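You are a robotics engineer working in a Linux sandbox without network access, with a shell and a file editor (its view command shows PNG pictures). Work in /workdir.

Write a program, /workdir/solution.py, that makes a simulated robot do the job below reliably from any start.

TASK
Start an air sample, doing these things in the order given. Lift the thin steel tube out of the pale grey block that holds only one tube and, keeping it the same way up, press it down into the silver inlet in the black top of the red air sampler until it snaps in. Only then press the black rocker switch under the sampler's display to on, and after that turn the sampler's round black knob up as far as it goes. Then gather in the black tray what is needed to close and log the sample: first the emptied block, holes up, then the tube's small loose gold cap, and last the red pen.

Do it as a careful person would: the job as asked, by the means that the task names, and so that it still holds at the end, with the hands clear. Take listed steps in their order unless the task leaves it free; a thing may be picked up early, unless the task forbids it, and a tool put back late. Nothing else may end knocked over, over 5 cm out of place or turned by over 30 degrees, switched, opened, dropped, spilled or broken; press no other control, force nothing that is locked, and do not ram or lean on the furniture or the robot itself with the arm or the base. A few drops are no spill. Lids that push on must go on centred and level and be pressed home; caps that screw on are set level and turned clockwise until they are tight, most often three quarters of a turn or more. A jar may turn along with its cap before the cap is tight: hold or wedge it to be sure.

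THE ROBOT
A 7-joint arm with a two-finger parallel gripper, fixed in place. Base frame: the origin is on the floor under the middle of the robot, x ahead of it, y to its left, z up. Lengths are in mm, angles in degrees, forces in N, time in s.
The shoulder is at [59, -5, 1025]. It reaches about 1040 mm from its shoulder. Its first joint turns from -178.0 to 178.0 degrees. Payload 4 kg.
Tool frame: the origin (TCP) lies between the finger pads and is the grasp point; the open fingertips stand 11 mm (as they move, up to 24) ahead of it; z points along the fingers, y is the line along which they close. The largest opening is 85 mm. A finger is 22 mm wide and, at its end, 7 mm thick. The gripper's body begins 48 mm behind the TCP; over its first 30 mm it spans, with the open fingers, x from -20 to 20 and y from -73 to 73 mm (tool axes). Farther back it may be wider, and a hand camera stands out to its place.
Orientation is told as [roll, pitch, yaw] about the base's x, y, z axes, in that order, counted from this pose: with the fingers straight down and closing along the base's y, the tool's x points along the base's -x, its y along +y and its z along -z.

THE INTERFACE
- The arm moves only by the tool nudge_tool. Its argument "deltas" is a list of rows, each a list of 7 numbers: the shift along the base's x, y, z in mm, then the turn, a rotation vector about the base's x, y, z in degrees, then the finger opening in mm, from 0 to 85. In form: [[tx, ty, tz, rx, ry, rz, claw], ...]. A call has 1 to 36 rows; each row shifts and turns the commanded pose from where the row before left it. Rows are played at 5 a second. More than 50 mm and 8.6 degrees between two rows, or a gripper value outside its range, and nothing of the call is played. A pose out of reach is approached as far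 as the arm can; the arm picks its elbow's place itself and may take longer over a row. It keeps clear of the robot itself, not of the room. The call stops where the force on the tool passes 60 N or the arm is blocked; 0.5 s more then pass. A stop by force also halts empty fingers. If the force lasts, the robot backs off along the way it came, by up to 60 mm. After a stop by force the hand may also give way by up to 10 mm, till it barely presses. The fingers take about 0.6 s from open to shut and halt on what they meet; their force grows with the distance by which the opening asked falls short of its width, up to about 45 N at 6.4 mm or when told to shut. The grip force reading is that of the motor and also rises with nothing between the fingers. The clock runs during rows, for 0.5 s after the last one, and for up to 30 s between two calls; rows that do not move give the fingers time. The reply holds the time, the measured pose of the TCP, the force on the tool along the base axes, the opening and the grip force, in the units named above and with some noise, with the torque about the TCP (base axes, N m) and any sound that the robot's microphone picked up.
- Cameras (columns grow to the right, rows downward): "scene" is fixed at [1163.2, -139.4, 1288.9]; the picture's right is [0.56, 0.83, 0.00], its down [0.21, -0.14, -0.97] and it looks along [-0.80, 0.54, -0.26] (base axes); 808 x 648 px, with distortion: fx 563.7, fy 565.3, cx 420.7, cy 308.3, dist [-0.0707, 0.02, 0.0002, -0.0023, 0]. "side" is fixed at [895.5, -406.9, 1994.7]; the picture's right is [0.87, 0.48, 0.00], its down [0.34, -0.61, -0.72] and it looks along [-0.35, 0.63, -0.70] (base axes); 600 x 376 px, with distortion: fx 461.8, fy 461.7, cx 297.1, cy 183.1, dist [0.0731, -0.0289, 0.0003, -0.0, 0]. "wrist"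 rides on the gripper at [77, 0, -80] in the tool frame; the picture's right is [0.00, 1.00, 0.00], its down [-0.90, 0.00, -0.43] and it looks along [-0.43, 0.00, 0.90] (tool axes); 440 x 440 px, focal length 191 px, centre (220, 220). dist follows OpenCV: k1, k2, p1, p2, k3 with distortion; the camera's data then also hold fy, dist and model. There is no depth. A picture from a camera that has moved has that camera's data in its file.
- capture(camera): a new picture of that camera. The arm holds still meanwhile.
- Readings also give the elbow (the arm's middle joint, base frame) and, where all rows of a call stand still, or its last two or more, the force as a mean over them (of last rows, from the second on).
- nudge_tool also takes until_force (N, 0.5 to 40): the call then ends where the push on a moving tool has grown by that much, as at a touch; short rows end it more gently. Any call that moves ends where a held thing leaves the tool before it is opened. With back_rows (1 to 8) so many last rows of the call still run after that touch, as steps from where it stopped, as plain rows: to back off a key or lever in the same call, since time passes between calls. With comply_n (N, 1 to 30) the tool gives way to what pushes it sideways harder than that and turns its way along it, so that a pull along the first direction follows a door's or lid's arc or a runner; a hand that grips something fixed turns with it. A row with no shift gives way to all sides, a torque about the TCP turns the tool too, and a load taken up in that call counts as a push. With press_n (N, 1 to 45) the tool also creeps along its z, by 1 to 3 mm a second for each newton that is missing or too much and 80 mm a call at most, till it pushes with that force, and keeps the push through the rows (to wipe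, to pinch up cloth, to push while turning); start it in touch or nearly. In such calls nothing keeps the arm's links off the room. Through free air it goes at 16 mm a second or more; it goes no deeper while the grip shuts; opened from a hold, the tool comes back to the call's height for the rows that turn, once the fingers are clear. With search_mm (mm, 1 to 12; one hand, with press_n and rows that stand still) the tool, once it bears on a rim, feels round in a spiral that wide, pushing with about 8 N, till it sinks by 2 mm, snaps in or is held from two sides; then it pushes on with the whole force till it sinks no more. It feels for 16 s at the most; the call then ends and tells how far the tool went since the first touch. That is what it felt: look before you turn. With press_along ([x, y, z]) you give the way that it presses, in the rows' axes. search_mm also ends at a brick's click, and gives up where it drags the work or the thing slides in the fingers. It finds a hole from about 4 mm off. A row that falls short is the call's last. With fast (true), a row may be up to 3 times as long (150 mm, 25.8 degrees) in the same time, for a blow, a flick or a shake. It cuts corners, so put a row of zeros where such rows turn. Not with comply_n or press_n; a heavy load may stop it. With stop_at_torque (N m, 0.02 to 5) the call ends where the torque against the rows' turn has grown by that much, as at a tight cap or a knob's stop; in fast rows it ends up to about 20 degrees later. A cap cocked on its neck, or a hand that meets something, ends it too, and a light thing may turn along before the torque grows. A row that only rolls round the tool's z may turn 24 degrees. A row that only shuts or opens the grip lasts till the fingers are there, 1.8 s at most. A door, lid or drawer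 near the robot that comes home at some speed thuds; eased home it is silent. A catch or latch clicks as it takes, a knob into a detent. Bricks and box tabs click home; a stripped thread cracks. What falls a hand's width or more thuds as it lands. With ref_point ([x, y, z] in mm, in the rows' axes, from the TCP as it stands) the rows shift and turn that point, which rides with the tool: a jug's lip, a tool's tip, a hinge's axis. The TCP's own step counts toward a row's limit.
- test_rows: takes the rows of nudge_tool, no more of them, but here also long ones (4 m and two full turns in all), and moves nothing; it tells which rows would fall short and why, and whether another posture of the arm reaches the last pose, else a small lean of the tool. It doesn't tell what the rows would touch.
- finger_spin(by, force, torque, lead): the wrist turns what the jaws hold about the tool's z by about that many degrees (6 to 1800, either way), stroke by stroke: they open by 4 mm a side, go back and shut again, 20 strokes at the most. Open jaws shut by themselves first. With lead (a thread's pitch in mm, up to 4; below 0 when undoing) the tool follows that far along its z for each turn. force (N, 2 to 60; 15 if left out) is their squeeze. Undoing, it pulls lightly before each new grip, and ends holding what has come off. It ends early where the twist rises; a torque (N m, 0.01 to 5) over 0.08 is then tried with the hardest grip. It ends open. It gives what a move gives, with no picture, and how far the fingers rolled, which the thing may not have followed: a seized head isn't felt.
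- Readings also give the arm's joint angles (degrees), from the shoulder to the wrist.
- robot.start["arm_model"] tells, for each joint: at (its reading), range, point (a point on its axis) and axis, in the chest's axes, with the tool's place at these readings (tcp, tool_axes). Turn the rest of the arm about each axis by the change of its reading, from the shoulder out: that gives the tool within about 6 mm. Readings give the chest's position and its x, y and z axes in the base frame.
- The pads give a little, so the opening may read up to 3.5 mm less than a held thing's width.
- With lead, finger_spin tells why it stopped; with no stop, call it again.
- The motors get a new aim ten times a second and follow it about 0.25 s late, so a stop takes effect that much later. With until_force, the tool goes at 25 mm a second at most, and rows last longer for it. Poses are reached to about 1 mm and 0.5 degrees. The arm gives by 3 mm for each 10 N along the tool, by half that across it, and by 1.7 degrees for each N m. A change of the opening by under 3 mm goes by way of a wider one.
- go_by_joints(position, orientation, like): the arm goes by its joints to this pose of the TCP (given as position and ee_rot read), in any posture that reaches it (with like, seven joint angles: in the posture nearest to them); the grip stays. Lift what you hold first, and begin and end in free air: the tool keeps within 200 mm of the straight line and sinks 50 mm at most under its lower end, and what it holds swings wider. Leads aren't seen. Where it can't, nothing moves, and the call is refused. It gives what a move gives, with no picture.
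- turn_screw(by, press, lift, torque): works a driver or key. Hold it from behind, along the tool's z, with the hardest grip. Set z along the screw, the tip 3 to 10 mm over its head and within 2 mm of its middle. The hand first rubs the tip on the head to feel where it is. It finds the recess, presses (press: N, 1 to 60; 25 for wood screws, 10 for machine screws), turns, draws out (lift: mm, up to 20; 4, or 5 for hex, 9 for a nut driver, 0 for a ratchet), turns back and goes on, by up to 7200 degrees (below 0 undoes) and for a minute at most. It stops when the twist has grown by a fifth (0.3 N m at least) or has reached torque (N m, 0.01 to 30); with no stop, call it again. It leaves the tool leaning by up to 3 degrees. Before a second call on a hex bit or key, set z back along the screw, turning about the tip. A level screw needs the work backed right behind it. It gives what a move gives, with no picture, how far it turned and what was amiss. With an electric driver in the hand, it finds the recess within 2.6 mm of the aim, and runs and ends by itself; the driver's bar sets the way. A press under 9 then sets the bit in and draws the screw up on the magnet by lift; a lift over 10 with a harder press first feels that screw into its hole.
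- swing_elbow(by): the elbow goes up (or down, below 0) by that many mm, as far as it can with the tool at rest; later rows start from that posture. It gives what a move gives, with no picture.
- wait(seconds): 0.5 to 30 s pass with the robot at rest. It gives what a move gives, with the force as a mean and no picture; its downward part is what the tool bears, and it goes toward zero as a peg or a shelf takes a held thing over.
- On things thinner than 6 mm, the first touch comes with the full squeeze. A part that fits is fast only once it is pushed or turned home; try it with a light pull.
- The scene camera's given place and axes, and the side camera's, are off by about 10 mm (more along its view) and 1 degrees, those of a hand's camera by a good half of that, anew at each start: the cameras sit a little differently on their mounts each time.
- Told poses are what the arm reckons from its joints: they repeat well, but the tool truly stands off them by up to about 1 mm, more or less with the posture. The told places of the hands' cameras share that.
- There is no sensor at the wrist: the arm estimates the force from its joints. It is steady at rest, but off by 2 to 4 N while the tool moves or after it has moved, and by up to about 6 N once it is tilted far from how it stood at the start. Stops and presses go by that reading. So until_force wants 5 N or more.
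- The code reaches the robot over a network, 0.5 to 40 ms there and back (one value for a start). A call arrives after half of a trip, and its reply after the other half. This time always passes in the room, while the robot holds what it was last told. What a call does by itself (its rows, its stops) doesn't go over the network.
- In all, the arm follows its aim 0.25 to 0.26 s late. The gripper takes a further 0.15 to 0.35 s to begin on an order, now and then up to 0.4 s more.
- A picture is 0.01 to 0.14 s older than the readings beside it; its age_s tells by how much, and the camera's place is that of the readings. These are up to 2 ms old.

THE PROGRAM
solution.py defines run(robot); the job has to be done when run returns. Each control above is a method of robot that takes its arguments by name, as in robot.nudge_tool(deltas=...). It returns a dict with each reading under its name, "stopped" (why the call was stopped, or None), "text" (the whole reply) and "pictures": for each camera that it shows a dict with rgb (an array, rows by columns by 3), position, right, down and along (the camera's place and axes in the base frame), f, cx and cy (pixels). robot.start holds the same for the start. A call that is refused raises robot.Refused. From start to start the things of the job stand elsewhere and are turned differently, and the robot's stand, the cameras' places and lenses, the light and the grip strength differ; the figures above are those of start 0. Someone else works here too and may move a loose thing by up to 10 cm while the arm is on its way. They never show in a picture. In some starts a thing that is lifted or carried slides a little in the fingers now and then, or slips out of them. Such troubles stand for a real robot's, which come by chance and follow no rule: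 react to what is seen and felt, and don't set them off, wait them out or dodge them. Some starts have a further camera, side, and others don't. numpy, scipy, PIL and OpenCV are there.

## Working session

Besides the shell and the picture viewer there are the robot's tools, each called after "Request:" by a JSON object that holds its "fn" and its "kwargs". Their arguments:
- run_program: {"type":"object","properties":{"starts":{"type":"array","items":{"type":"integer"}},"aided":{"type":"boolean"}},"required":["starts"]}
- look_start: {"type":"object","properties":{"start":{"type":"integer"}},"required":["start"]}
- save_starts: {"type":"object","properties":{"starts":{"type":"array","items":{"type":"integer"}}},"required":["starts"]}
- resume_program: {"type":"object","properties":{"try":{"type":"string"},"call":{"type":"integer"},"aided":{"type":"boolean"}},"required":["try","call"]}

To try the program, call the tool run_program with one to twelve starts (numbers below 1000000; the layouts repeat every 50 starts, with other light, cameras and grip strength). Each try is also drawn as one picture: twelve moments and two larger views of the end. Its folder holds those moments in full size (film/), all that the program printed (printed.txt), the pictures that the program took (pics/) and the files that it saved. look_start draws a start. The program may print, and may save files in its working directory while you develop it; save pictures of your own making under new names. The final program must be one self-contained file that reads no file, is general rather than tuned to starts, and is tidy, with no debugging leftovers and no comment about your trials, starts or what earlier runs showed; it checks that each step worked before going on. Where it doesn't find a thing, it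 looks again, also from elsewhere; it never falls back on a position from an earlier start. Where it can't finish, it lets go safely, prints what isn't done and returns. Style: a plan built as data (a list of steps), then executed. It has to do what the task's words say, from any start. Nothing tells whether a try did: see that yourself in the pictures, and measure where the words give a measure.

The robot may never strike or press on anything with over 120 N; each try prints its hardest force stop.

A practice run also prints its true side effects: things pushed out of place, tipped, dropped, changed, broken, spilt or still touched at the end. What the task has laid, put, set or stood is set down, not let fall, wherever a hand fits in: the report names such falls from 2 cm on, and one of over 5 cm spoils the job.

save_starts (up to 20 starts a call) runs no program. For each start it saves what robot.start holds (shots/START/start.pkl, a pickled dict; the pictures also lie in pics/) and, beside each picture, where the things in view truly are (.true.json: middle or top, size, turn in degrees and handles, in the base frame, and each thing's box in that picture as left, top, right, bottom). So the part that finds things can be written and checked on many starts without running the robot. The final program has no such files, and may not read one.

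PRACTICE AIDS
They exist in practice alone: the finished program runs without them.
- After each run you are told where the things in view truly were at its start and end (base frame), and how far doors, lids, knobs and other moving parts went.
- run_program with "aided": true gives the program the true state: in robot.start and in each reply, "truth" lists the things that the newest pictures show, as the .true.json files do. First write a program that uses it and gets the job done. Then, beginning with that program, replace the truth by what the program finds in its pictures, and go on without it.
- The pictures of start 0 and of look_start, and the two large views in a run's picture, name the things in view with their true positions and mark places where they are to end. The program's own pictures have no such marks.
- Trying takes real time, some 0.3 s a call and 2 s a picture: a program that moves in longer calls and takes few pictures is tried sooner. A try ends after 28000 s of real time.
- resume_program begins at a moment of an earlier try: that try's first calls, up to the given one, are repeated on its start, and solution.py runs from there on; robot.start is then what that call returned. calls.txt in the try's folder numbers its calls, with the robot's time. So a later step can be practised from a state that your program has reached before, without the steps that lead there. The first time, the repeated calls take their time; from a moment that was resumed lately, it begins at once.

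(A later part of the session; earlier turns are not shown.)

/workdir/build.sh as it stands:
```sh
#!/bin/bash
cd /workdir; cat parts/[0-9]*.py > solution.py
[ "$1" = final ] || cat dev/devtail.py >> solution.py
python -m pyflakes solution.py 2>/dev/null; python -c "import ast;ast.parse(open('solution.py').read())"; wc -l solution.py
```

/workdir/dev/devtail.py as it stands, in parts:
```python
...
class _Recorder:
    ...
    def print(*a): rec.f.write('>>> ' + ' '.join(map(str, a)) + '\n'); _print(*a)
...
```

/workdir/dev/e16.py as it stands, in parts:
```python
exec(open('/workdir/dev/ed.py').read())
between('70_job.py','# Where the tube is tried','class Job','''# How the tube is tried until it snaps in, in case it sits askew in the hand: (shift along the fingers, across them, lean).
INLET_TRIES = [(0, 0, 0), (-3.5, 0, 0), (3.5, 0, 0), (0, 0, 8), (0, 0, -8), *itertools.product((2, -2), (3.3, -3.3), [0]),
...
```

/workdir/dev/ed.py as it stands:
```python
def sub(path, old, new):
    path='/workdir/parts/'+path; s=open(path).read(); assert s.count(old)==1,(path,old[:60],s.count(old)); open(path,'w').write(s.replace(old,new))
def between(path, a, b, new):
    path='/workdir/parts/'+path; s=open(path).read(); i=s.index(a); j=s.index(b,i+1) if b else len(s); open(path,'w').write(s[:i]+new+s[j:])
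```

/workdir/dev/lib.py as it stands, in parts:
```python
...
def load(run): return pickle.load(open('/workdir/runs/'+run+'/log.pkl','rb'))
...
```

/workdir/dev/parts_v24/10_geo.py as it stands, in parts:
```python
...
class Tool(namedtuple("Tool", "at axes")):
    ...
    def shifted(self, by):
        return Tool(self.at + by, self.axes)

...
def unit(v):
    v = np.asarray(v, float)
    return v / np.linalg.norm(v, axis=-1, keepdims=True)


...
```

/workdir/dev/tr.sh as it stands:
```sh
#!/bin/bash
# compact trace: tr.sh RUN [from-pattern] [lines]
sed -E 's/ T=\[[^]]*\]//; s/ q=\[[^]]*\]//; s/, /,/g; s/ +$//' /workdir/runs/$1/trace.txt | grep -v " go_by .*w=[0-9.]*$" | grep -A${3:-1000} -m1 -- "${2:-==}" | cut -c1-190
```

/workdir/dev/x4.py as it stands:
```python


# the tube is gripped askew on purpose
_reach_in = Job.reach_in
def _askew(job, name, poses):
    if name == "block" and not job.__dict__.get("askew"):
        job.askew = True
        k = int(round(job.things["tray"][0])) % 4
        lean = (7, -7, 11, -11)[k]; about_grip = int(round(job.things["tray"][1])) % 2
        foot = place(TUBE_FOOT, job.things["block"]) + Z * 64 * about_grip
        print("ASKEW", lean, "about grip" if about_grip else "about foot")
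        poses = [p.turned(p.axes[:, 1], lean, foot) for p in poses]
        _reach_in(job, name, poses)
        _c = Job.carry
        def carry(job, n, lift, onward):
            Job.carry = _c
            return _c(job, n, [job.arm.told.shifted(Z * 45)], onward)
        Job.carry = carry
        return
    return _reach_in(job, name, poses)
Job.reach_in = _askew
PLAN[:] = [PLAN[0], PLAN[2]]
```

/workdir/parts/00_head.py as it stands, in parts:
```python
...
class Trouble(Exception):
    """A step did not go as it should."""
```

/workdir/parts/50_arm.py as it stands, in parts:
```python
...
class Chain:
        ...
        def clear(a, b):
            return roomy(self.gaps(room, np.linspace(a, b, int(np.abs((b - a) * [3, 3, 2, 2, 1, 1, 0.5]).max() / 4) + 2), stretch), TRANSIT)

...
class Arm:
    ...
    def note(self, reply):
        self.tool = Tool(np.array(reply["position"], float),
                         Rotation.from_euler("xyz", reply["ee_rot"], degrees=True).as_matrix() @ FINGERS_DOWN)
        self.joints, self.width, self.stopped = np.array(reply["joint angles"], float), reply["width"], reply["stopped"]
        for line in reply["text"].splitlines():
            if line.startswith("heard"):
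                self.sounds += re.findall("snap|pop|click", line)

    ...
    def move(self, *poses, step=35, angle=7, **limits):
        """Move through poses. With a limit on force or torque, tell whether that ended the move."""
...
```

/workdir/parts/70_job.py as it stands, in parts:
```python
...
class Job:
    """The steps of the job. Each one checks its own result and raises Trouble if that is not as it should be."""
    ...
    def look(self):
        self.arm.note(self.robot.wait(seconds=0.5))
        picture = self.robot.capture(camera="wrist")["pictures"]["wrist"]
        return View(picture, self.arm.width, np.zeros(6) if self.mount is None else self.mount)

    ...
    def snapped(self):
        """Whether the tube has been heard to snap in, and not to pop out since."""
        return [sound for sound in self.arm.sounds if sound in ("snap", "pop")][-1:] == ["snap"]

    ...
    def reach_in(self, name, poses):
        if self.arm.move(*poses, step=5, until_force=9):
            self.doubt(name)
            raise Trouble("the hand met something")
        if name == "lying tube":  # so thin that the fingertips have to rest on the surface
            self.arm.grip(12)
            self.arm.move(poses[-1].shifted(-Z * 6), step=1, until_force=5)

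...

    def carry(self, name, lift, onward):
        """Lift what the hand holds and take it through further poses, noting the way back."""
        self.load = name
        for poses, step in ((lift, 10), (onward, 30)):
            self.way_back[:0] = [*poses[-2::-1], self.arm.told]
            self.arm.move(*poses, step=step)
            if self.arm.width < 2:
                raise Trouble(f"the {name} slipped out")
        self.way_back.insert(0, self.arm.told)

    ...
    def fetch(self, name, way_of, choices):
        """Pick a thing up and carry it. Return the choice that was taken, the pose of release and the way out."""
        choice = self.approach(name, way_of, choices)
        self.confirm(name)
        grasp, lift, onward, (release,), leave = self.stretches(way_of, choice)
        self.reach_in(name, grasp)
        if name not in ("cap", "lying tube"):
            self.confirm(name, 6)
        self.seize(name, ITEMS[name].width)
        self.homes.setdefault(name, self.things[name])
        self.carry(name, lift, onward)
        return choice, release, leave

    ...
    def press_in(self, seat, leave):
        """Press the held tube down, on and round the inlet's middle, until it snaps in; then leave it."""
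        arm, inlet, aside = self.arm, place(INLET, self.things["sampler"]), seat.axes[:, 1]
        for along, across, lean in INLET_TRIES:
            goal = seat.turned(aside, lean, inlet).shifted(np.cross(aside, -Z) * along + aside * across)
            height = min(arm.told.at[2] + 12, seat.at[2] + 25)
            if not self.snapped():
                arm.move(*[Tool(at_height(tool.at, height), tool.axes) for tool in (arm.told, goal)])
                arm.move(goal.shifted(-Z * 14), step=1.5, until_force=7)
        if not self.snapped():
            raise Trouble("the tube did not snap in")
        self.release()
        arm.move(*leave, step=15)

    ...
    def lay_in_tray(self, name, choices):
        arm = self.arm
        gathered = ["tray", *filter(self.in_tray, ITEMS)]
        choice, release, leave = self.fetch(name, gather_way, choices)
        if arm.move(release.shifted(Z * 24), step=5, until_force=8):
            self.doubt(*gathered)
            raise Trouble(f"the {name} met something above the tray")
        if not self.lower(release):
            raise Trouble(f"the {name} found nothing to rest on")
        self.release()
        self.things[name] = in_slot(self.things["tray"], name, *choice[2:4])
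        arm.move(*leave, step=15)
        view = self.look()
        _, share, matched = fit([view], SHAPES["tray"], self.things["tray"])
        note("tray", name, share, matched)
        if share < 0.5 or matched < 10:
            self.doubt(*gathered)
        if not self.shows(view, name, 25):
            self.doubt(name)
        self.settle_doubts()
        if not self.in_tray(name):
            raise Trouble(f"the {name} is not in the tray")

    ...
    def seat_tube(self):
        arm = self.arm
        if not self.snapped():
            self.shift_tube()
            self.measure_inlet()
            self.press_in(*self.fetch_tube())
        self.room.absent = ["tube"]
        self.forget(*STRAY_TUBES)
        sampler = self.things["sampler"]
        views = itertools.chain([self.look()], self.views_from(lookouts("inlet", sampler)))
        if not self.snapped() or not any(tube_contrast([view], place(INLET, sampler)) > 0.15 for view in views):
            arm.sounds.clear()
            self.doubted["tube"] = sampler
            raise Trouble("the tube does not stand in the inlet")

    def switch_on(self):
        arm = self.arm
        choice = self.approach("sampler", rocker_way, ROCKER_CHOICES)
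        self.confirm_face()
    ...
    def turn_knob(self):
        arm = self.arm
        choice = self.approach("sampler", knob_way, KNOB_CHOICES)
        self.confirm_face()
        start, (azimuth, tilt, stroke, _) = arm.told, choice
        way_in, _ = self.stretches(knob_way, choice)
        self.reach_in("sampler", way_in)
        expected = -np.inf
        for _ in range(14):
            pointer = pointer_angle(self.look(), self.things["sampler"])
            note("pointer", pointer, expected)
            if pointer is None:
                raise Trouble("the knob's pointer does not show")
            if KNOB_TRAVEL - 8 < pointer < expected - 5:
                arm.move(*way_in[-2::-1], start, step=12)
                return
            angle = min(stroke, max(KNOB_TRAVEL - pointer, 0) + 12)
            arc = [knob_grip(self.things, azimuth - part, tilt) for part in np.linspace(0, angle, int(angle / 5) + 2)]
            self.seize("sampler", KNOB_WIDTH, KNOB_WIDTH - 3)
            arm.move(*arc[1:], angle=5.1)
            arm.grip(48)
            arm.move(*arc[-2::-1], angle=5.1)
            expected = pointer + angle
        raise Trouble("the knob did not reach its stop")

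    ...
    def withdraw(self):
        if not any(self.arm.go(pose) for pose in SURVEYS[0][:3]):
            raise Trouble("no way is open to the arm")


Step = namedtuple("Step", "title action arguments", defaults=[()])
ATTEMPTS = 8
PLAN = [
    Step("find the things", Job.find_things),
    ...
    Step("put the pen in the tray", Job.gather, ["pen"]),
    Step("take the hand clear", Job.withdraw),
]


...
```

```bash
cd /workdir; dev/tr.sh 029_start80 "ASKEW" 120 | grep -v "nudge [23] " | cut -c1-110
```

```text
>>> ASKEW -11 about grip
55 nudge 22 t=98.8 p=[506.4,525.4,925.4] F=[0.7,-0.5,1.7] w=40.3
57 picture 9
59 nudge 5 t=102.9 p=[507.0,525.2,970.9] F=[0.9,-0.2,0.7] w=5.9
60 nudge 23 t=108.8 p=[664.6,151.1,1302.0] F=[1.7,0.8,1.5] w=5.9
62 picture 10
64 nudge 27 t=117.1 p=[664.5,150.2,1263.9] F=[0.3,0.5,1.7] w=5.9  stopped in row 25: the force on the tool cha
66 nudge 17 t=121.3 p=[662.0,150.7,1264.0] F=[0.6,1.3,2.2] w=5.9  stopped in row 14: the force on the tool cha
68 nudge 17 t=126.2 p=[669.6,151.2,1255.8] F=[0.8,0.4,6.2] w=5.9
70 nudge 9 t=130.9 p=[656.9,148.2,1261.6] F=[0.9,1.3,2.0] w=5.9  stopped in row 8: the force on the tool chang
71 nudge 4 t=132.4 p=[675.3,153.3,1273.5] F=[1.1,1.8,0.8] w=5.9
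72 nudge 15 t=135.2 p=[674.9,152.8,1265.2] F=[0.5,0.7,2.3] w=5.9  stopped in row 11: the force on the tool cha
74 nudge 17 t=140.2 p=[669.6,148.5,1255.7] F=[3.0,0.6,5.7] w=5.9
76 nudge 9 t=143.4 p=[668.1,154.4,1255.8] F=[4.9,0.5,5.3] w=5.9
78 nudge 9 t=146.7 p=[665.7,147.5,1256.1] F=[4.3,0.4,5.6] w=5.9
80 nudge 9 t=149.9 p=[664.6,153.5,1256.6] F=[4.6,1.5,5.9] w=5.9
82 nudge 9 t=153.2 p=[672.7,153.4,1255.9] F=[0.9,0.8,4.8] w=5.9
84 nudge 9 t=156.3 p=[658.3,150.2,1264.0] F=[1.0,0.5,1.2] w=5.9  stopped in row 9: the force on the tool chang
86 nudge 18 t=161.7 p=[661.8,149.4,1253.4] F=[1.6,1.3,3.4] w=5.9
87 nudge 4 t=163.2 p=[672.5,151.9,1263.6] F=[3.8,0.6,1.1] w=5.9
88 nudge 7 t=165.1 p=[672.4,151.2,1257.7] F=[4.6,0.1,5.3] w=5.9
89 nudge 4 t=166.5 p=[652.6,149.0,1263.6] F=[1.1,3.3,0.1] w=5.9
90 nudge 10 t=168.8 p=[652.7,147.8,1261.3] F=[1.5,0.5,1.7] w=5.9  stopped in row 9: the force on the tool chan
91 nudge 4 t=170.1 p=[679.4,154.1,1273.6] F=[0.6,1.4,1.3] w=5.9
92 nudge 15 t=173.6 p=[679.3,153.9,1257.1] F=[0.1,0.9,5.9] w=5.9
93 nudge 4 t=174.9 p=[665.6,151.3,1264.1] F=[1.1,0.2,1.4] w=5.9
94 nudge 10 t=177.5 p=[666.0,150.8,1253.4] F=[1.7,1.7,5.6] w=5.9
95 nudge 4 t=178.8 p=[668.0,150.6,1262.1] F=[5.2,2.5,2.6] w=5.9
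96 nudge 7 t=181.0 p=[668.5,149.4,1258.6] F=[5.5,1.7,3.2] w=5.9  stopped in row 7: the force on the tool chang
97 nudge 4 t=182.7 p=[663.6,152.5,1270.1] F=[1.8,0.4,0.5] w=5.9
98 nudge 15 t=186.3 p=[662.8,152.5,1252.0] F=[1.7,0.6,5.1] w=5.9
99 nudge 5 t=187.9 p=[665.6,153.5,1261.2] F=[3.3,3.1,1.8] w=5.9
100 nudge 7 t=190.1 p=[667.2,152.2,1260.0] F=[4.5,2.0,0.8] w=5.9  stopped in row 7: the force on the tool chan
101 nudge 5 t=191.7 p=[662.3,152.1,1272.8] F=[0.8,-1.0,0.2] w=5.9
102 nudge 17 t=195.7 p=[662.6,151.9,1250.5] F=[0.5,-0.2,3.7] w=5.9
103 nudge 6 t=197.4 p=[664.2,152.8,1261.5] F=[5.3,1.4,3.0] w=5.9
104 nudge 7 t=199.5 p=[664.6,152.1,1261.5] F=[5.1,0.7,1.4] w=5.9  stopped in row 7: the force on the tool chan
>>> press the tube into the inlet: the tube did not snap in
106 nudge 32 t=227.1 p=[504.4,525.7,959.0] F=[2.0,-0.5,2.2] w=5.9
107 nudge 23 t=231.0 p=[505.6,525.5,926.0] F=[0.0,-0.5,3.9] w=5.9  stopped in row 17: the force on the tool ch
109 nudge 6 t=234.1 p=[466.6,480.0,963.1] F=[0.8,0.5,2.4] w=20.0
118 picture 11
123 picture 12
130 picture 13
137 picture 14
-- tube_way (70,0,0,0.5,0)
146 picture 15
147 nudge 22 t=305.0 p=[506.4,525.6,923.6] F=[0.3,-2.0,2.9] w=40.0
149 picture 16
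151 nudge 5 t=309.8 p=[506.9,525.3,967.7] F=[1.3,-0.7,1.5] w=5.9
152 nudge 22 t=315.1 p=[664.8,151.2,1300.2] F=[1.4,1.1,2.1] w=5.9
154 picture 17
156 nudge 27 t=322.6 p=[664.7,151.6,1263.0] F=[0.5,1.2,2.0] w=5.9  stopped in row 25: the force on the tool ch
158 nudge 16 t=326.9 p=[661.9,149.9,1263.0] F=[1.1,0.3,1.8] w=5.9  stopped in row 14: the force on the tool ch
160 nudge 16 t=330.9 p=[668.9,151.2,1263.5] F=[1.4,1.8,2.0] w=5.9 ['heard: snap'] stopped in row 13: the force
162 nudge 8 t=335.0 p=[558.7,124.9,1291.5] F=[0.0,0.7,0.8] w=20.0
164 picture 18
   sampler=[670.9,152.3,853.8,27.5] tray=[454.8,-174.8,852.0,80.2] cap=[498.8,230.2,852.0,34.5] pen=[467.7,120
>>> The job is done.
```

```bash
cd /workdir; cat > dev/e17.py <<'E'
exec(open('/workdir/dev/ed.py').read())
sub('70_job.py','''height = min(arm.told.at[2] + 12, seat.at[2] + 25)''','''height = np.clip(arm.told.at[2], seat.at[2], seat.at[2] + 18) + 12''')
E
python dev/e17.py; ./build.sh; cat dev/x4.py >> solution.py
```

```text
1602 solution.py
```

Request:
{"fn": "run_program", "kwargs": {"starts": [58,80], "aided": true}}

```text
start 58: the program ran to its end; ended at 211 s after 117 calls; force stops 0; side effects: sampler knob was not taken as far as it goes; picture: runs/030_start58/film.png
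truly, at the start (base frame, mm): air sampler middle [383.0, 676.0, 1025.0], turned 27.0 degrees; sampler switch middle [380.0, 571.0, 1026.0], turned to -11.0 degrees (shut -11.0, open 11.0); flow knob middle [462.0, 610.0, 1026.0], turned to -0.0 degrees (shut 0.0, open 180.0); tube block middle [59.0, 800.0, 867.0], turned 97.0 degrees; black tray top [490.0, 269.0, 854.0], turned 158.0 degrees; tube cap middle [226.0, 552.0, 858.0], turned -45.0 degrees; pen middle [228.0, 482.0, 857.0], turned -45.0 degrees; black tray middle [490.0, 269.0, 877.0], turned 158.0 degrees
truly, at the end (base frame, mm): air sampler middle [383.0, 675.0, 1025.0], turned 27.0 degrees; sampler switch middle [380.0, 571.0, 1026.0], turned to -11.0 degrees (shut -11.0, open 11.0); flow knob middle [462.0, 610.0, 1026.0], turned to 0.0 degrees (shut 0.0, open 180.0); tube block middle [59.0, 800.0, 867.0], turned 97.0 degrees; black tray top [490.0, 269.0, 854.0], turned 158.0 degrees; tube cap middle [226.0, 552.0, 858.0], turned -45.0 degrees; pen middle [228.0, 482.0, 857.0], turned -45.0 degrees; sorbent tube middle [390.0, 662.0, 1246.0], turned 73.0 degrees
truly, parts that move: sampler switch turns from -11 (shut) to 11 (open) degrees: -11 at the start, -11 to -11 on the way, -11 at the end; flow knob turns from 0 (shut) to 180 (open) degrees: -0 at the start, -0 to -0 on the way, 0 at the end
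ASKEW 7 about grip
The job is done.

start 80: the program ran to its end; ended at 198 s after 100 calls; force stops 0; side effects: sampler knob was not taken as far as it goes; picture: runs/030_start80/film.png
truly, at the start (base frame, mm): air sampler middle [666.0, 166.0, 1025.0], turned 27.0 degrees; sampler switch middle [664.0, 62.0, 1026.0], turned to -11.0 degrees (shut -11.0, open 11.0); flow knob middle [745.0, 100.0, 1026.0], turned to -0.0 degrees (shut 0.0, open 180.0); tube block middle [529.0, 566.0, 867.0], turned 63.0 degrees; black tray top [456.0, -176.0, 854.0], turned 80.0 degrees; tube cap middle [500.0, 230.0, 858.0], turned -90.0 degrees; pen middle [447.0, 122.0, 857.0], turned 178.0 degrees; black tray middle [456.0, -176.0, 877.0], turned 80.0 degrees; petri dish middle [690.0, -90.0, 859.0], turned -90.0 degrees; safety drawer middle [543.0, -245.0, 719.0], slid to 0.0 (shut 0.0, open 360.0)
truly, at the end (base frame, mm): air sampler middle [666.0, 166.0, 1025.0], turned 27.0 degrees; sampler switch middle [664.0, 62.0, 1026.0], turned to -11.0 degrees (shut -11.0, open 11.0); flow knob middle [745.0, 100.0, 1026.0], turned to 0.0 degrees (shut 0.0, open 180.0); tube block middle [529.0, 566.0, 867.0], turned 63.0 degrees; black tray top [456.0, -176.0, 854.0], turned 80.0 degrees; tube cap middle [500.0, 230.0, 858.0], turned -90.0 degrees; pen middle [447.0, 122.0, 857.0], turned 178.0 degrees; sorbent tube middle [673.0, 152.0, 1246.0], turned 28.0 degrees
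truly, parts that move: sampler switch turns from -11 (shut) to 11 (open) degrees: -11 at the start, -11 to -11 on the way, -11 at the end; flow knob turns from 0 (shut) to 180 (open) degrees: -0 at the start, -0 to -0 on the way, 0 at the end; safety drawer slides from 0 (shut) to 360 (open) mm: 0 at the start, 0 to 0 on the way, 0 at the end; record drawer slides from 0 (shut) to 360 (open) mm: 0 at the start, 0 to 0 on the way, 0 at the end; sample drawer slides from 0 (shut) to 360 (open) mm: 0 at the start, 0 to 0 on the way, 0 at the end
ASKEW -11 about grip
The job is done.
```

```bash
cd /workdir; grep -h -o "heard: [a-z,]*" runs/02[2-8]*/trace.txt | sort | uniq -c; cat > dev/e18.py <<'E'
exec(open('/workdir/dev/ed.py').read())
sub('70_job.py','''        self.reach_in(name, grasp)
        self.look()
''','''        self.reach_in(name, grasp)
''')
sub('70_job.py','''lift, onward)
        self.look()
''','''lift, onward)
''')
sub('70_job.py','''        note("tray", name, share, matched)
''','')
sub('70_job.py','''            note("pointer", pointer, expected)
''','')
sub('70_job.py','''        arm.sounds.clear()
        for depth in (0, 1.5, 3, 4.5):
            if arm.move(pressed.shifted(unit(pressed.at - near.at) * depth), step=1.5, until_force=9) or "click" in arm.sounds:
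                break
        arm.move(near, start, step=12)
        if "click" not in arm.sounds:
''','''        heard, inward = len(arm.sounds), unit(pressed.at - near.at)
        for depth in (0, 1.5, 3, 4.5):
            if arm.move(pressed.shifted(inward * depth), step=1.5, until_force=9) or "click" in arm.sounds[heard:]:
                break
        arm.move(near, start, step=12)
        if "click" not in arm.sounds[heard:]:
''')
sub('70_job.py','''            raise Trouble("no way is open to the arm")
''','''            raise Trouble("no way is open to the arm")

    def check_tube(self):
        if not self.snapped():
            raise Trouble("the tube has come out of the inlet")
''')
sub('70_job.py','''    Step("take the hand clear", Job.withdraw),
''','''    Step("take the hand clear", Job.withdraw),
    Step("make sure that the tube is still seated", Job.check_tube),
''')
E
python dev/e18.py; ./build.sh
```

```text
     26 heard: click
      2 heard: pop
     38 heard: snap
     20 heard: thud
      3 heard: thud,
1603 solution.py
```

Request:
{"fn": "run_program", "kwargs": {"starts": [68,69,70,72,74,78,130,83,84,86,87,108]}}

```text
start 68: the program ran to its end; ended at 459 s after 255 calls; force stops 0; side effects: none; picture: runs/031_start68/film.png
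truly, at the start (base frame, mm): air sampler middle [357.0, 556.0, 1025.0], turned -140.0 degrees; sampler switch middle [337.0, 658.0, 1026.0], turned to -11.0 degrees (shut -11.0, open 11.0); flow knob middle [266.0, 603.0, 1026.0], turned to -0.0 degrees (shut 0.0, open 180.0); tube block middle [6.0, 559.0, 867.0], turned -58.0 degrees; black tray top [573.0, 40.0, 854.0], turned 106.0 degrees; tube cap middle [226.0, 410.0, 858.0], turned -45.0 degrees; pen middle [319.0, 207.0, 857.0], turned 16.0 degrees; black tray middle [573.0, 40.0, 877.0], turned 106.0 degrees; petri dish middle [587.0, 318.0, 859.0], turned -45.0 degrees
truly, at the end (base frame, mm): air sampler middle [357.0, 553.0, 1025.0], turned -140.0 degrees; sampler switch middle [337.0, 655.0, 1027.0], turned to 11.0 degrees (shut -11.0, open 11.0); flow knob middle [266.0, 600.0, 1026.0], turned to 180.0 degrees (shut 0.0, open 180.0); tube block middle [541.0, 31.0, 871.0], turned -74.0 degrees; black tray top [573.0, 40.0, 854.0], turned 106.0 degrees; pen middle [608.0, 48.0, 861.0], turned -76.0 degrees
truly, parts that move: sampler switch turns from -11 (shut) to 11 (open) degrees: -11 at the start, -11 to 11 on the way, 11 at the end; flow knob turns from 0 (shut) to 180 (open) degrees: -0 at the start, -0 to 180 on the way, 180 at the end; lab balance side door slides from 0 (shut) to 108 (open) mm: 0 at the start, 0 to 0 on the way, 0 at the end
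put the cap in the tray: the way is no longer open
The job is done.

start 69: the program ran to its end; ended at 313 s after 168 calls; force stops 0; side effects: none; picture: runs/031_start69/film.png
truly, at the start (base frame, mm): air sampler middle [339.0, 631.0, 1025.0], turned 62.0 degrees; sampler switch middle [395.0, 544.0, 1026.0], turned to -11.0 degrees (shut -11.0, open 11.0); flow knob middle [440.0, 621.0, 1026.0], turned to -0.0 degrees (shut 0.0, open 180.0); tube block middle [69.0, 566.0, 867.0], turned -109.0 degrees; black tray top [482.0, 120.0, 854.0], turned -65.0 degrees; tube cap middle [191.0, 445.0, 858.0], turned -45.0 degrees; pen middle [346.0, 298.0, 857.0], turned 86.0 degrees; black tray middle [482.0, 120.0, 877.0], turned -65.0 degrees; beaker of silica gel middle [863.0, 99.0, 899.0], turned -45.0 degrees; petri dish middle [552.0, 354.0, 859.0], turned -45.0 degrees
truly, at the end (base frame, mm): air sampler middle [339.0, 631.0, 1025.0], turned 62.0 degrees; sampler switch middle [396.0, 543.0, 1027.0], turned to 11.0 degrees (shut -11.0, open 11.0); flow knob middle [441.0, 621.0, 1026.0], turned to 180.0 degrees (shut 0.0, open 180.0); tube block middle [457.0, 171.0, 871.0], turned -155.0 degrees; black tray top [482.0, 118.0, 854.0], turned -65.0 degrees; tube cap middle [519.0, 37.0, 862.0], turned -67.0 degrees; pen middle [491.0, 105.0, 861.0], turned 24.0 degrees
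truly, parts that move: sampler switch turns from -11 (shut) to 11 (open) degrees: -11 at the start, -11 to 11 on the way, 11 at the end; flow knob turns from 0 (shut) to 180 (open) degrees: -0 at the start, -0 to 180 on the way, 180 at the end; lab balance tare button slides from 0 (shut) to 2 (open) mm: -0 at the start, -0 to -0 on the way, -0 at the end; lab balance side door slides from 0 (shut) to 108 (open) mm: 0 at the start, 0 to 0 on the way, 0 at the end
The job is done.

start 70: the program ran to its end; ended at 308 s after 169 calls; force stops 0; side effects: none; picture: runs/031_start70/film.png
truly, at the start (base frame, mm): air sampler middle [360.0, 638.0, 1025.0], turned 39.0 degrees; sampler switch middle [379.0, 535.0, 1026.0], turned to -11.0 degrees (shut -11.0, open 11.0); flow knob middle [451.0, 590.0, 1026.0], turned to -0.0 degrees (shut 0.0, open 180.0); tube block middle [40.0, 643.0, 867.0], turned 39.0 degrees; black tray top [421.0, 187.0, 854.0], turned -132.0 degrees; tube cap middle [156.0, 481.0, 858.0], turned -45.0 degrees; pen middle [242.0, 402.0, 857.0], turned 30.0 degrees; black tray middle [421.0, 187.0, 877.0], turned -132.0 degrees
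truly, at the end (base frame, mm): air sampler middle [360.0, 638.0, 1025.0], turned 39.0 degrees; sampler switch middle [379.0, 535.0, 1027.0], turned to 11.0 degrees (shut -11.0, open 11.0); flow knob middle [451.0, 590.0, 1026.0], turned to 180.0 degrees (shut 0.0, open 180.0); tube block middle [395.0, 207.0, 871.0], turned 48.0 degrees; black tray top [421.0, 187.0, 854.0], turned -132.0 degrees; tube cap middle [480.0, 253.0, 862.0], turned -89.0 degrees; pen middle [448.0, 161.0, 861.0], turned 46.0 degrees
truly, parts that move: sampler switch turns from -11 (shut) to 11 (open) degrees: -11 at the start, -11 to 11 on the way, 11 at the end; flow knob turns from 0 (shut) to 180 (open) degrees: -0 at the start, -0 to 180 on the way, 180 at the end; lab balance side door slides from 0 (shut) to 108 (open) mm: 0 at the start, 0 to 0 on the way, 0 at the end; lab balance tare button slides from 0 (shut) to 2 (open) mm: -0 at the start, -0 to -0 on the way, -0 at the end
The job is done.

start 72: the program ran to its end; ended at 325 s after 180 calls; force stops 0; side effects: none; picture: runs/031_start72/film.png
truly, at the start (base frame, mm): air sampler middle [410.0, 641.0, 1025.0], turned 39.0 degrees; sampler switch middle [428.0, 538.0, 1026.0], turned to -11.0 degrees (shut -11.0, open 11.0); flow knob middle [500.0, 593.0, 1026.0], turned to -0.0 degrees (shut 0.0, open 180.0); tube block middle [113.0, 682.0, 867.0], turned 92.0 degrees; black tray top [614.0, 132.0, 854.0], turned 140.0 degrees; tube cap middle [262.0, 516.0, 858.0], turned -45.0 degrees; pen middle [303.0, 375.0, 857.0], turned -109.0 degrees; black tray middle [614.0, 132.0, 877.0], turned 140.0 degrees
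truly, at the end (base frame, mm): air sampler middle [410.0, 640.0, 1025.0], turned 39.0 degrees; sampler switch middle [428.0, 538.0, 1027.0], turned to 11.0 degrees (shut -11.0, open 11.0); flow knob middle [500.0, 592.0, 1026.0], turned to 180.0 degrees (shut 0.0, open 180.0); tube block middle [570.0, 170.0, 871.0], turned 50.0 degrees; black tray top [614.0, 132.0, 854.0], turned 140.0 degrees; tube cap middle [684.0, 72.0, 862.0], turned -56.0 degrees; pen middle [625.0, 124.0, 861.0], turned -131.0 degrees
truly, parts that move: sampler switch turns from -11 (shut) to 11 (open) degrees: -11 at the start, -11 to 11 on the way, 11 at the end; flow knob turns from 0 (shut) to 180 (open) degrees: -0 at the start, -0 to 180 on the way, 180 at the end; record drawer slides from 0 (shut) to 360 (open) mm: 0 at the start, 0 to 0 on the way, 0 at the end; sample drawer slides from 0 (shut) to 360 (open) mm: 0 at the start, 0 to 0 on the way, 0 at the end; lab balance tare button slides from 0 (shut) to 2 (open) mm: -0 at the start, -0 to -0 on the way, -0 at the end; safety drawer slides from 0 (shut) to 360 (open) mm: 0 at the start, 0 to 0 on the way, 0 at the end
put the cap in the tray: the way is no longer open
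put the cap in the tray: the way is no longer open
The job is done.

start 74: the program ran to its end; ended at 316 s after 176 calls; force stops 0; side effects: none; picture: runs/031_start74/film.png
truly, at the start (base frame, mm): air sampler middle [380.0, 742.0, 1025.0], turned 47.0 degrees; sampler switch middle [414.0, 643.0, 1026.0], turned to -11.0 degrees (shut -11.0, open 11.0); flow knob middle [477.0, 707.0, 1026.0], turned to -0.0 degrees (shut 0.0, open 180.0); tube block middle [211.0, 688.0, 867.0], turned 151.0 degrees; black tray top [635.0, 181.0, 854.0], turned 37.0 degrees; tube cap middle [226.0, 552.0, 858.0], turned -45.0 degrees; pen middle [294.0, 423.0, 857.0], turned -162.0 degrees; black tray middle [635.0, 181.0, 877.0], turned 37.0 degrees
truly, at the end (base frame, mm): air sampler middle [381.0, 741.0, 1025.0], turned 47.0 degrees; sampler switch middle [414.0, 643.0, 1027.0], turned to 11.0 degrees (shut -11.0, open 11.0); flow knob middle [477.0, 706.0, 1026.0], turned to 180.0 degrees (shut 0.0, open 180.0); tube block middle [593.0, 149.0, 871.0], turned 127.0 degrees; black tray top [635.0, 181.0, 854.0], turned 37.0 degrees; tube cap middle [564.0, 126.0, 862.0], turned -42.0 degrees; pen middle [649.0, 190.0, 861.0], turned 127.0 degrees
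truly, parts that move: sampler switch turns from -11 (shut) to 11 (open) degrees: -11 at the start, -11 to 11 on the way, 11 at the end; flow knob turns from 0 (shut) to 180 (open) degrees: -0 at the start, -0 to 180 on the way, 180 at the end; lab balance tare button slides from 0 (shut) to 2 (open) mm: -0 at the start, -0 to -0 on the way, -0 at the end; lab balance side door slides from 0 (shut) to 108 (open) mm: 0 at the start, 0 to 0 on the way, 0 at the end
The job is done.

start 78: the program ran to its end; ended at 336 s after 184 calls; force stops 0; side effects: none; picture: runs/031_start78/film.png
truly, at the start (base frame, mm): air sampler middle [655.0, 181.0, 1025.0], turned 18.0 degrees; sampler switch middle [636.0, 78.0, 1026.0], turned to -11.0 degrees (shut -11.0, open 11.0); flow knob middle [722.0, 103.0, 1026.0], turned to -0.0 degrees (shut 0.0, open 180.0); tube block middle [520.0, 494.0, 867.0], turned 104.0 degrees; black tray top [498.0, -255.0, 854.0], turned 84.0 degrees; tube cap middle [500.0, 180.0, 858.0], turned -90.0 degrees; pen middle [447.0, 74.0, 857.0], turned -146.0 degrees; black tray middle [498.0, -255.0, 877.0], turned 84.0 degrees; petri dish middle [690.0, -140.0, 859.0], turned -90.0 degrees
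truly, at the end (base frame, mm): air sampler middle [656.0, 180.0, 1025.0], turned 18.0 degrees; sampler switch middle [636.0, 78.0, 1027.0], turned to 11.0 degrees (shut -11.0, open 11.0); flow knob middle [723.0, 103.0, 1026.0], turned to 180.0 degrees (shut 0.0, open 180.0); tube block middle [466.0, -251.0, 871.0], turned 85.0 degrees; black tray top [498.0, -255.0, 854.0], turned 84.0 degrees; tube cap middle [507.0, -166.0, 862.0], turned -96.0 degrees; pen middle [535.0, -258.0, 861.0], turned -96.0 degrees; sorbent tube middle [660.0, 166.0, 1246.0], turned 75.0 degrees
truly, parts that move: sampler switch turns from -11 (shut) to 11 (open) degrees: -11 at the start, -11 to 11 on the way, 11 at the end; flow knob turns from 0 (shut) to 180 (open) degrees: -0 at the start, -0 to 180 on the way, 180 at the end; lab balance tare button slides from 0 (shut) to 2 (open) mm: -0 at the start, -0 to -0 on the way, -0 at the end; lab balance side door slides from 0 (shut) to 108 (open) mm: 0 at the start, 0 to 0 on the way, 0 at the end
put the block in the tray: the block is not where it was
The job is done.

start 130: the program ran to its end; ended at 340 s after 189 calls; force stops 0; side effects: none; picture: runs/031_start130/film.png
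truly, at the start (base frame, mm): air sampler middle [666.0, 166.0, 1025.0], turned 27.0 degrees; sampler switch middle [664.0, 62.0, 1026.0], turned to -11.0 degrees (shut -11.0, open 11.0); flow knob middle [745.0, 100.0, 1026.0], turned to -0.0 degrees (shut 0.0, open 180.0); tube block middle [529.0, 566.0, 867.0], turned 63.0 degrees; black tray top [456.0, -176.0, 854.0], turned 80.0 degrees; tube cap middle [500.0, 230.0, 858.0], turned -90.0 degrees; pen middle [447.0, 122.0, 857.0], turned 178.0 degrees; black tray middle [456.0, -176.0, 877.0], turned 80.0 degrees; petri dish middle [690.0, -90.0, 859.0], turned -90.0 degrees
truly, at the end (base frame, mm): air sampler middle [667.0, 165.0, 1025.0], turned 28.0 degrees; sampler switch middle [665.0, 61.0, 1027.0], turned to 11.0 degrees (shut -11.0, open 11.0); flow knob middle [746.0, 101.0, 1026.0], turned to 180.0 degrees (shut 0.0, open 180.0); tube block middle [423.0, -169.0, 871.0], turned 80.0 degrees; black tray top [456.0, -176.0, 854.0], turned 80.0 degrees; tube cap middle [473.0, -88.0, 862.0], turned -99.0 degrees; pen middle [492.0, -186.0, 861.0], turned 80.0 degrees; sorbent tube middle [674.0, 152.0, 1246.0], turned 27.0 degrees; black tray middle [456.0, -176.0, 877.0], turned 80.0 degrees
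truly, parts that move: sampler switch turns from -11 (shut) to 11 (open) degrees: -11 at the start, -11 to 11 on the way, 11 at the end; flow knob turns from 0 (shut) to 180 (open) degrees: -0 at the start, -0 to 180 on the way, 180 at the end; lab balance tare button slides from 0 (shut) to 2 (open) mm: -0 at the start, -0 to -0 on the way, -0 at the end; lab balance side door slides from 0 (shut) to 108 (open) mm: 0 at the start, 0 to 0 on the way, 0 at the end
put the block in the tray: the hand met something
The job is done.

start 83: the program ran to its end; ended at 687 s after 374 calls; force stops 0; side effects: none; picture: runs/031_start83/film.png
truly, at the start (base frame, mm): air sampler middle [377.0, 609.0, 1025.0], turned 79.0 degrees; sampler switch middle [458.0, 543.0, 1026.0], turned to -11.0 degrees (shut -11.0, open 11.0); flow knob middle [477.0, 631.0, 1026.0], turned to -0.0 degrees (shut 0.0, open 180.0); tube block middle [37.0, 699.0, 867.0], turned 61.0 degrees; black tray top [479.0, 167.0, 854.0], turned 123.0 degrees; tube cap middle [226.0, 481.0, 858.0], turned -45.0 degrees; pen middle [262.0, 375.0, 857.0], turned 162.0 degrees; black tray middle [479.0, 167.0, 877.0], turned 123.0 degrees
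truly, at the end (base frame, mm): air sampler middle [377.0, 609.0, 1025.0], turned 79.0 degrees; sampler switch middle [458.0, 543.0, 1027.0], turned to 11.0 degrees (shut -11.0, open 11.0); flow knob middle [477.0, 630.0, 1026.0], turned to 180.0 degrees (shut 0.0, open 180.0); tube block middle [451.0, 150.0, 871.0], turned 122.0 degrees; black tray top [480.0, 167.0, 854.0], turned 123.0 degrees; tube cap middle [431.0, 241.0, 862.0], turned -56.0 degrees; pen middle [514.0, 189.0, 861.0], turned 123.0 degrees
truly, parts that move: sampler switch turns from -11 (shut) to 11 (open) degrees: -11 at the start, -11 to 11 on the way, 11 at the end; flow knob turns from 0 (shut) to 180 (open) degrees: -0 at the start, -0 to 180 on the way, 180 at the end; lab balance tare button slides from 0 (shut) to 2 (open) mm: -0 at the start, -0 to -0 on the way, -0 at the end; lab balance side door slides from 0 (shut) to 108 (open) mm: 0 at the start, 0 to 0 on the way, 0 at the end
press the tube into the inlet: stopped in row 14: the held thing left the tool; the commanded pose is now the measured one
put the block in the tray: stopped in row 8: the held thing left the tool; the commanded pose is now the measured one
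put the block in the tray: stopped in row 11: the held thing left the tool; the commanded pose is now the measured one
put the block in the tray: stopped in row 8: the held thing left the tool; the commanded pose is now the measured one
The job is done.

start 84: the program ran to its end; ended at 276 s after 151 calls; force stops 0; side effects: none; picture: runs/031_start84/film.png
truly, at the start (base frame, mm): air sampler middle [774.0, 108.0, 1025.0], turned -78.0 degrees; sampler switch middle [674.0, 138.0, 1026.0], turned to -11.0 degrees (shut -11.0, open 11.0); flow knob middle [691.0, 49.0, 1026.0], turned to -0.0 degrees (shut 0.0, open 180.0); tube block middle [559.0, 480.0, 867.0], turned -91.0 degrees; black tray top [488.0, -140.0, 854.0], turned 173.0 degrees; tube cap middle [500.0, 180.0, 858.0], turned -90.0 degrees; pen middle [614.0, 129.0, 857.0], turned -101.0 degrees; black tray middle [488.0, -140.0, 877.0], turned 173.0 degrees; petri dish middle [690.0, -140.0, 859.0], turned -90.0 degrees
truly, at the end (base frame, mm): air sampler middle [774.0, 108.0, 1025.0], turned -78.0 degrees; sampler switch middle [674.0, 137.0, 1027.0], turned to 11.0 degrees (shut -11.0, open 11.0); flow knob middle [690.0, 49.0, 1026.0], turned to 180.0 degrees (shut 0.0, open 180.0); tube block middle [484.0, -171.0, 871.0], turned 173.0 degrees; black tray top [488.0, -140.0, 854.0], turned 173.0 degrees; pen middle [493.0, -101.0, 861.0], turned -7.0 degrees; sorbent tube middle [759.0, 105.0, 1246.0], turned -129.0 degrees; black tray middle [488.0, -140.0, 877.0], turned 173.0 degrees
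truly, parts that move: sampler switch turns from -11 (shut) to 11 (open) degrees: -11 at the start, -11 to 11 on the way, 11 at the end; flow knob turns from 0 (shut) to 180 (open) degrees: -0 at the start, -0 to 180 on the way, 180 at the end; lab balance tare button slides from 0 (shut) to 2 (open) mm: -0 at the start, -0 to -0 on the way, -0 at the end; record drawer slides from 0 (shut) to 360 (open) mm: 0 at the start, 0 to 0 on the way, 0 at the end; safety drawer slides from 0 (shut) to 360 (open) mm: 0 at the start, 0 to 0 on the way, 0 at the end; sample drawer slides from 0 (shut) to 360 (open) mm: 0 at the start, 0 to 0 on the way, 0 at the end
The job is done.

start 86: the program ran to its end; ended at 277 s after 151 calls; force stops 0; side effects: none; picture: runs/031_start86/film.png
truly, at the start (base frame, mm): air sampler middle [509.0, 682.0, 1025.0], turned 16.0 degrees; sampler switch middle [487.0, 581.0, 1026.0], turned to -11.0 degrees (shut -11.0, open 11.0); flow knob middle [574.0, 603.0, 1026.0], turned to -0.0 degrees (shut 0.0, open 180.0); tube block middle [250.0, 640.0, 867.0], turned -57.0 degrees; black tray top [665.0, 117.0, 854.0], turned -32.0 degrees; tube cap middle [262.0, 516.0, 858.0], turned -45.0 degrees; pen middle [386.0, 462.0, 857.0], turned -51.0 degrees; black tray middle [665.0, 117.0, 877.0], turned -32.0 degrees
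truly, at the end (base frame, mm): air sampler middle [509.0, 682.0, 1025.0], turned 16.0 degrees; sampler switch middle [487.0, 580.0, 1027.0], turned to 11.0 degrees (shut -11.0, open 11.0); flow knob middle [574.0, 603.0, 1026.0], turned to 180.0 degrees (shut 0.0, open 180.0); tube block middle [615.0, 149.0, 871.0], turned -122.0 degrees; black tray top [665.0, 117.0, 854.0], turned -32.0 degrees; tube cap middle [705.0, 91.0, 862.0], turned -93.0 degrees; pen middle [676.0, 111.0, 861.0], turned -122.0 degrees
truly, parts that move: sampler switch turns from -11 (shut) to 11 (open) degrees: -11 at the start, -11 to 11 on the way, 11 at the end; flow knob turns from 0 (shut) to 180 (open) degrees: -0 at the start, -0 to 180 on the way, 180 at the end; record drawer slides from 0 (shut) to 360 (open) mm: 0 at the start, 0 to 0 on the way, 0 at the end; sample drawer slides from 0 (shut) to 360 (open) mm: 0 at the start, 0 to 0 on the way, 0 at the end; lab balance tare button slides from 0 (shut) to 2 (open) mm: -0 at the start, -0 to -0 on the way, -0 at the end; safety drawer slides from 0 (shut) to 360 (open) mm: 0 at the start, 0 to 0 on the way, 0 at the end; cloth drawer slides from 0 (shut) to 360 (open) mm: 0 at the start, 0 to 0 on the way, 0 at the end; lab balance side door slides from 0 (shut) to 108 (open) mm: 0 at the start, 0 to 0 on the way, 0 at the end
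The job is done.

start 87: the program ran to its end; ended at 355 s after 188 calls; force stops 0; side effects: none; picture: runs/031_start87/film.png
truly, at the start (base frame, mm): air sampler middle [662.0, 149.0, 1025.0], turned -76.0 degrees; sampler switch middle [561.0, 176.0, 1026.0], turned to -11.0 degrees (shut -11.0, open 11.0); flow knob middle [580.0, 88.0, 1026.0], turned to -0.0 degrees (shut 0.0, open 180.0); tube block middle [428.0, 458.0, 867.0], turned -39.0 degrees; black tray top [486.0, -269.0, 854.0], turned -4.0 degrees; tube cap middle [500.0, 230.0, 858.0], turned -90.0 degrees; pen middle [390.0, -20.0, 857.0], turned -89.0 degrees; black tray middle [486.0, -269.0, 877.0], turned -4.0 degrees; petri dish middle [690.0, -90.0, 859.0], turned -90.0 degrees; safety drawer middle [543.0, -245.0, 719.0], slid to 0.0 (shut 0.0, open 360.0)
truly, at the end (base frame, mm): air sampler middle [662.0, 149.0, 1025.0], turned -76.0 degrees; sampler switch middle [561.0, 176.0, 1026.0], turned to -11.0 degrees (shut -11.0, open 11.0); flow knob middle [580.0, 88.0, 1026.0], turned to 179.9 degrees (shut 0.0, open 180.0); tube block middle [481.0, -302.0, 871.0], turned -5.0 degrees; black tray top [486.0, -269.0, 854.0], turned -4.0 degrees; pen middle [488.0, -233.0, 861.0], turned -5.0 degrees; sorbent tube middle [647.0, 145.0, 1246.0], turned -31.0 degrees
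truly, parts that move: sampler switch turns from -11 (shut) to 11 (open) degrees: -11 at the start, -11 to -4.6 on the way, -11 at the end; flow knob turns from 0 (shut) to 180 (open) degrees: -0 at the start, -0 to 180 on the way, 179.9 at the end; safety drawer slides from 0 (shut) to 360 (open) mm: 0 at the start, 0 to 0 on the way, 0 at the end; record drawer slides from 0 (shut) to 360 (open) mm: 0 at the start, 0 to 0 on the way, 0 at the end; sample drawer slides from 0 (shut) to 360 (open) mm: 0 at the start, 0 to 0 on the way, 0 at the end; lab balance tare button slides from 0 (shut) to 2 (open) mm: -0 at the start, -0 to -0 on the way, -0 at the end; cloth drawer slides from 0 (shut) to 360 (open) mm: 0 at the start, 0 to 0 on the way, 0 at the end
press the tube into the inlet: stopped in row 17: the held thing left the tool; the commanded pose is now the measured one
The job is done.

start 108: the program ran to its end; ended at 343 s after 189 calls; force stops 0; side effects: none; picture: runs/031_start108/film.png
truly, at the start (base frame, mm): air sampler middle [383.0, 676.0, 1025.0], turned 27.0 degrees; sampler switch middle [380.0, 571.0, 1026.0], turned to -11.0 degrees (shut -11.0, open 11.0); flow knob middle [462.0, 610.0, 1026.0], turned to -0.0 degrees (shut 0.0, open 180.0); tube block middle [59.0, 800.0, 867.0], turned 97.0 degrees; black tray top [490.0, 269.0, 854.0], turned 158.0 degrees; tube cap middle [226.0, 552.0, 858.0], turned -45.0 degrees; pen middle [228.0, 482.0, 857.0], turned -45.0 degrees; black tray middle [490.0, 269.0, 877.0], turned 158.0 degrees
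truly, at the end (base frame, mm): air sampler middle [383.0, 675.0, 1025.0], turned 27.0 degrees; sampler switch middle [380.0, 571.0, 1027.0], turned to 11.0 degrees (shut -11.0, open 11.0); flow knob middle [462.0, 610.0, 1026.0], turned to 180.0 degrees (shut 0.0, open 180.0); tube block middle [434.0, 291.0, 871.0], turned 68.0 degrees; black tray top [490.0, 269.0, 854.0], turned 158.0 degrees; tube cap middle [572.0, 236.0, 862.0], turned -54.0 degrees; pen middle [500.0, 264.0, 861.0], turned -112.0 degrees
truly, parts that move: sampler switch turns from -11 (shut) to 11 (open) degrees: -11 at the start, -11 to 11 on the way, 11 at the end; flow knob turns from 0 (shut) to 180 (open) degrees: -0 at the start, -0 to 180 on the way, 180 at the end; lab balance tare button slides from 0 (shut) to 2 (open) mm: -0 at the start, -0 to -0 on the way, -0 at the end; lab balance side door slides from 0 (shut) to 108 (open) mm: 0 at the start, 0 to 0 on the way, 0 at the end
put the cap in the tray: the way is no longer open
The job is done.
```

```bash
cd /workdir; dev/tr.sh 031_start87 "== press the switch" 22; python - <<'E'
import pickle
s,c=pickle.load(open('/workdir/runs/031_start87/calls.pkl','rb'))
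for i,(n,k,r) in enumerate(c):
    if isinstance(r,dict) and 'heard' in r['text']: print(i+1,n,repr(r['text'][:700]))
E
for r in runs/031_start*; do echo $r; grep -A8 "rocker_way" $r/trace.txt | grep "rocker_way\|click" | sed -E 's/ T=\[[^]]*\]//; s/ q=\[[^]]*\]//' | cut -c1-140; done
```

```text
== press the switch to on
107 nudge 2 t=195.2 p=[432.7,143.8,1092.1] F=[0.8,3.2,-0.2] w=0.0
-- rocker_way (-90,45,80)
109 picture 17
110 nudge 20 t=200.8 p=[514.7,167.7,1044.1] F=[0.9,1.1,0.3] w=0.0
111 nudge 11 t=203.5 p=[529.2,171.1,1044.1] F=[1.5,2.4,-0.4] w=0.0
112 nudge 1 t=204.2 p=[529.6,171.9,1043.9] F=[1.3,1.7,-1.0] w=0.0
113 nudge 2 t=205.1 p=[531.2,172.0,1044.1] F=[1.1,1.8,-1.0] w=0.0
114 nudge 1 t=205.8 p=[532.3,172.2,1044.7] F=[-0.7,2.0,-0.2] w=0.0
115 nudge 11 t=208.5 p=[431.4,144.3,1091.6] F=[2.3,1.1,0.5] w=0.0 ['heard: click']
   sampler=[642.4,146.2,854.1,283.5] tray=[485.0,-270.1,852.0,174.9] cap=[499.2,228.6,852.0,4.6] pen=[390.4,-0.5,852.0,270.1] block=[428.2,457.4,852.0,140.9]
== turn the knob up
119 nudge 2 t=225.4 p=[458.4,54.9,1079.7] F=[0.9,0.8,-0.9] w=48.4
-- knob_way (-96,40,95,80)
121 picture 18
122 nudge 23 t=231.5 p=[556.5,81.6,1036.1] F=[1.1,1.0,0.6] w=48.4
124 picture 19
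125 nudge 2 t=233.9 p=[556.5,81.5,1036.5] F=[0.7,1.1,0.6] w=33.6
126 nudge 20 t=238.4 p=[558.3,72.1,1024.3] F=[2.3,-1.2,-1.6] w=33.6
127 nudge 2 t=239.5 p=[558.0,73.6,1025.5] F=[3.2,1.8,-0.8] w=48.4
128 nudge 20 t=244.1 p=[556.3,82.0,1036.5] F=[2.3,2.6,0.3] w=48.4
130 picture 20
131 nudge 2 t=246.4 p=[556.0,81.2,1036.2] F=[1.6,1.4,0.3] w=34.0
50 nudge_tool "t: 76.9\nposition: [518.4, 309.9, 1306.0]\nee_rot: [-0.6, 69.8, -166.6]\nft_force: [2.1, 3.4, -1.3]\ntorque: [-0.19, -0.07, -0.41]\nwidth: 0.0\ngrasp_force: 20.5\njoint angles: [28.7, -1.5, -23.7, 97.3, 64.7, 39.9, -74.6]\nelbow: [51.1, -11.9, 1444.9]\njoints allow a turn about the tool's z of: [100.0, -250.0]\nchest position: [0.1, -0.0, 1024.8]\nchest axes: [[1.0, 0.0, -0.0001], [0.0, 1.0, -0.0001], [0.0001, 0.0001, 1.0]]\nheard: thud\nstopped in row 17: the held thing left the tool; the commanded pose is now the measured one"
101 nudge_tool "t: 180.2\nposition: [640.7, 143.4, 1278.6]\nee_rot: [-0.2, 70.0, -166.3]\nft_force: [3.4, 4.0, 1.3]\ntorque: [-0.12, 0.11, -0.36]\nwidth: 6.0\ngrasp_force: 27.4\njoint angles: [46.3, -1.2, 32.4, 102.3, 1.0, 8.7, -0.4]\nelbow: [61.0, -7.9, 1445.9]\njoints allow a turn about the tool's z of: [180.0, -240.0]\nchest position: [0.1, -0.0, 1024.8]\nchest axes: [[1.0, 0.0, -0.0001], [0.0, 1.0, -0.0001], [0.0001, 0.0001, 1.0]]\nheard: snap\nstopped in row 17: the force on the tool changed by as much as was asked; the commanded pose now lies on the row's line, as far along as the tool got"
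115 nudge_tool "t: 208.5\nposition: [431.4, 144.3, 1091.6]\nee_rot: [0.1, -45.1, 13.6]\nft_force: [2.3, 1.1, 0.5]\ntorque: [0.04, 0.32, -0.24]\nwidth: 0.0\ngrasp_force: 23.2\njoint angles: [32.0, -14.7, 1.6, 127.5, 28.6, 26.1, 142.0]\nelbow: [-26.9, -61.0, 1431.9]\njoints allow a turn about the tool's z of: [200.0, -70.0]\nchest position: [0.0, -0.1, 1024.8]\nchest axes: [[1.0, 0.0, 0.0], [0.0, 1.0, 0.0], [0.0, 0.0, 1.0]]\nheard: click"
runs/031_start108
-- rocker_way (-90, 30, 80)
102 nudge 2 t=180.1 p=[393.8, 546.7, 1036.1] F=[-1.5, -2.1, 1.5] w=0.0 ['heard: click'] 
runs/031_start130
-- rocker_way (-60, 55, 80)
78 nudge 1 t=138.1 p=[667.8, 35.9, 1049.4] F=[2.8, -1.0, 1.7] w=0.0 ['heard: click'] 
runs/031_start68
-- rocker_way (-135, 45, 80)
127 nudge 1 t=229.2 p=[272.0, 651.6, 1047.2] F=[0.3, 0.9, 0.3] w=0.0 ['heard: click'] 
runs/031_start69
-- rocker_way (-30, 30, 80)
83 nudge 10 t=155.9 p=[418.9, 528.6, 1040.6] F=[1.1, 1.3, 1.0] w=0.0 ['heard: click'] 
runs/031_start70
-- rocker_way (-90, 30, 80)
92 nudge 1 t=165.7 p=[395.4, 512.8, 1036.3] F=[-1.1, -2.8, 2.2] w=0.0 ['heard: click'] 
runs/031_start72
-- rocker_way (-90, 30, 80)
85 nudge 2 t=148.0 p=[444.7, 516.3, 1037.7] F=[0.8, -4.2, 0.0] w=0.0 ['heard: click'] 
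runs/031_start74
-- rocker_way (-45, 30, 80)
81 nudge 1 t=141.2 p=[432.6, 621.5, 1041.0] F=[1.4, -2.0, -4.9] w=0.0 ['heard: click'] 
runs/031_start78
-- rocker_way (-60, 45, 80)
75 nudge 1 t=132.3 p=[640.1, 51.4, 1045.2] F=[0.4, -0.4, -2.6] w=0.0 ['heard: click'] 
runs/031_start83
-- rocker_way (-60, 30, 80)
187 nudge 2 t=344.2 p=[440.3, 500.8, 1040.9] F=[3.1, 2.6, 3.5] w=0.0 ['heard: click'] 
runs/031_start84
-- rocker_way (-90, 30, 80)
73 nudge 1 t=128.2 p=[645.9, 133.1, 1035.7] F=[-2.9, 1.5, 3.3] w=0.0 ['heard: click'] 
runs/031_start86
-- rocker_way (-90, 30, 80)
75 nudge 1 t=127.2 p=[492.9, 552.7, 1035.8] F=[-0.2, -5.2, 4.5] w=0.0 ['heard: click'] 
runs/031_start87
-- rocker_way (-90, 45, 80)
115 nudge 11 t=208.5 p=[431.4, 144.3, 1091.6] F=[2.3, 1.1, 0.5] w=0.0 ['heard: click'] 
```

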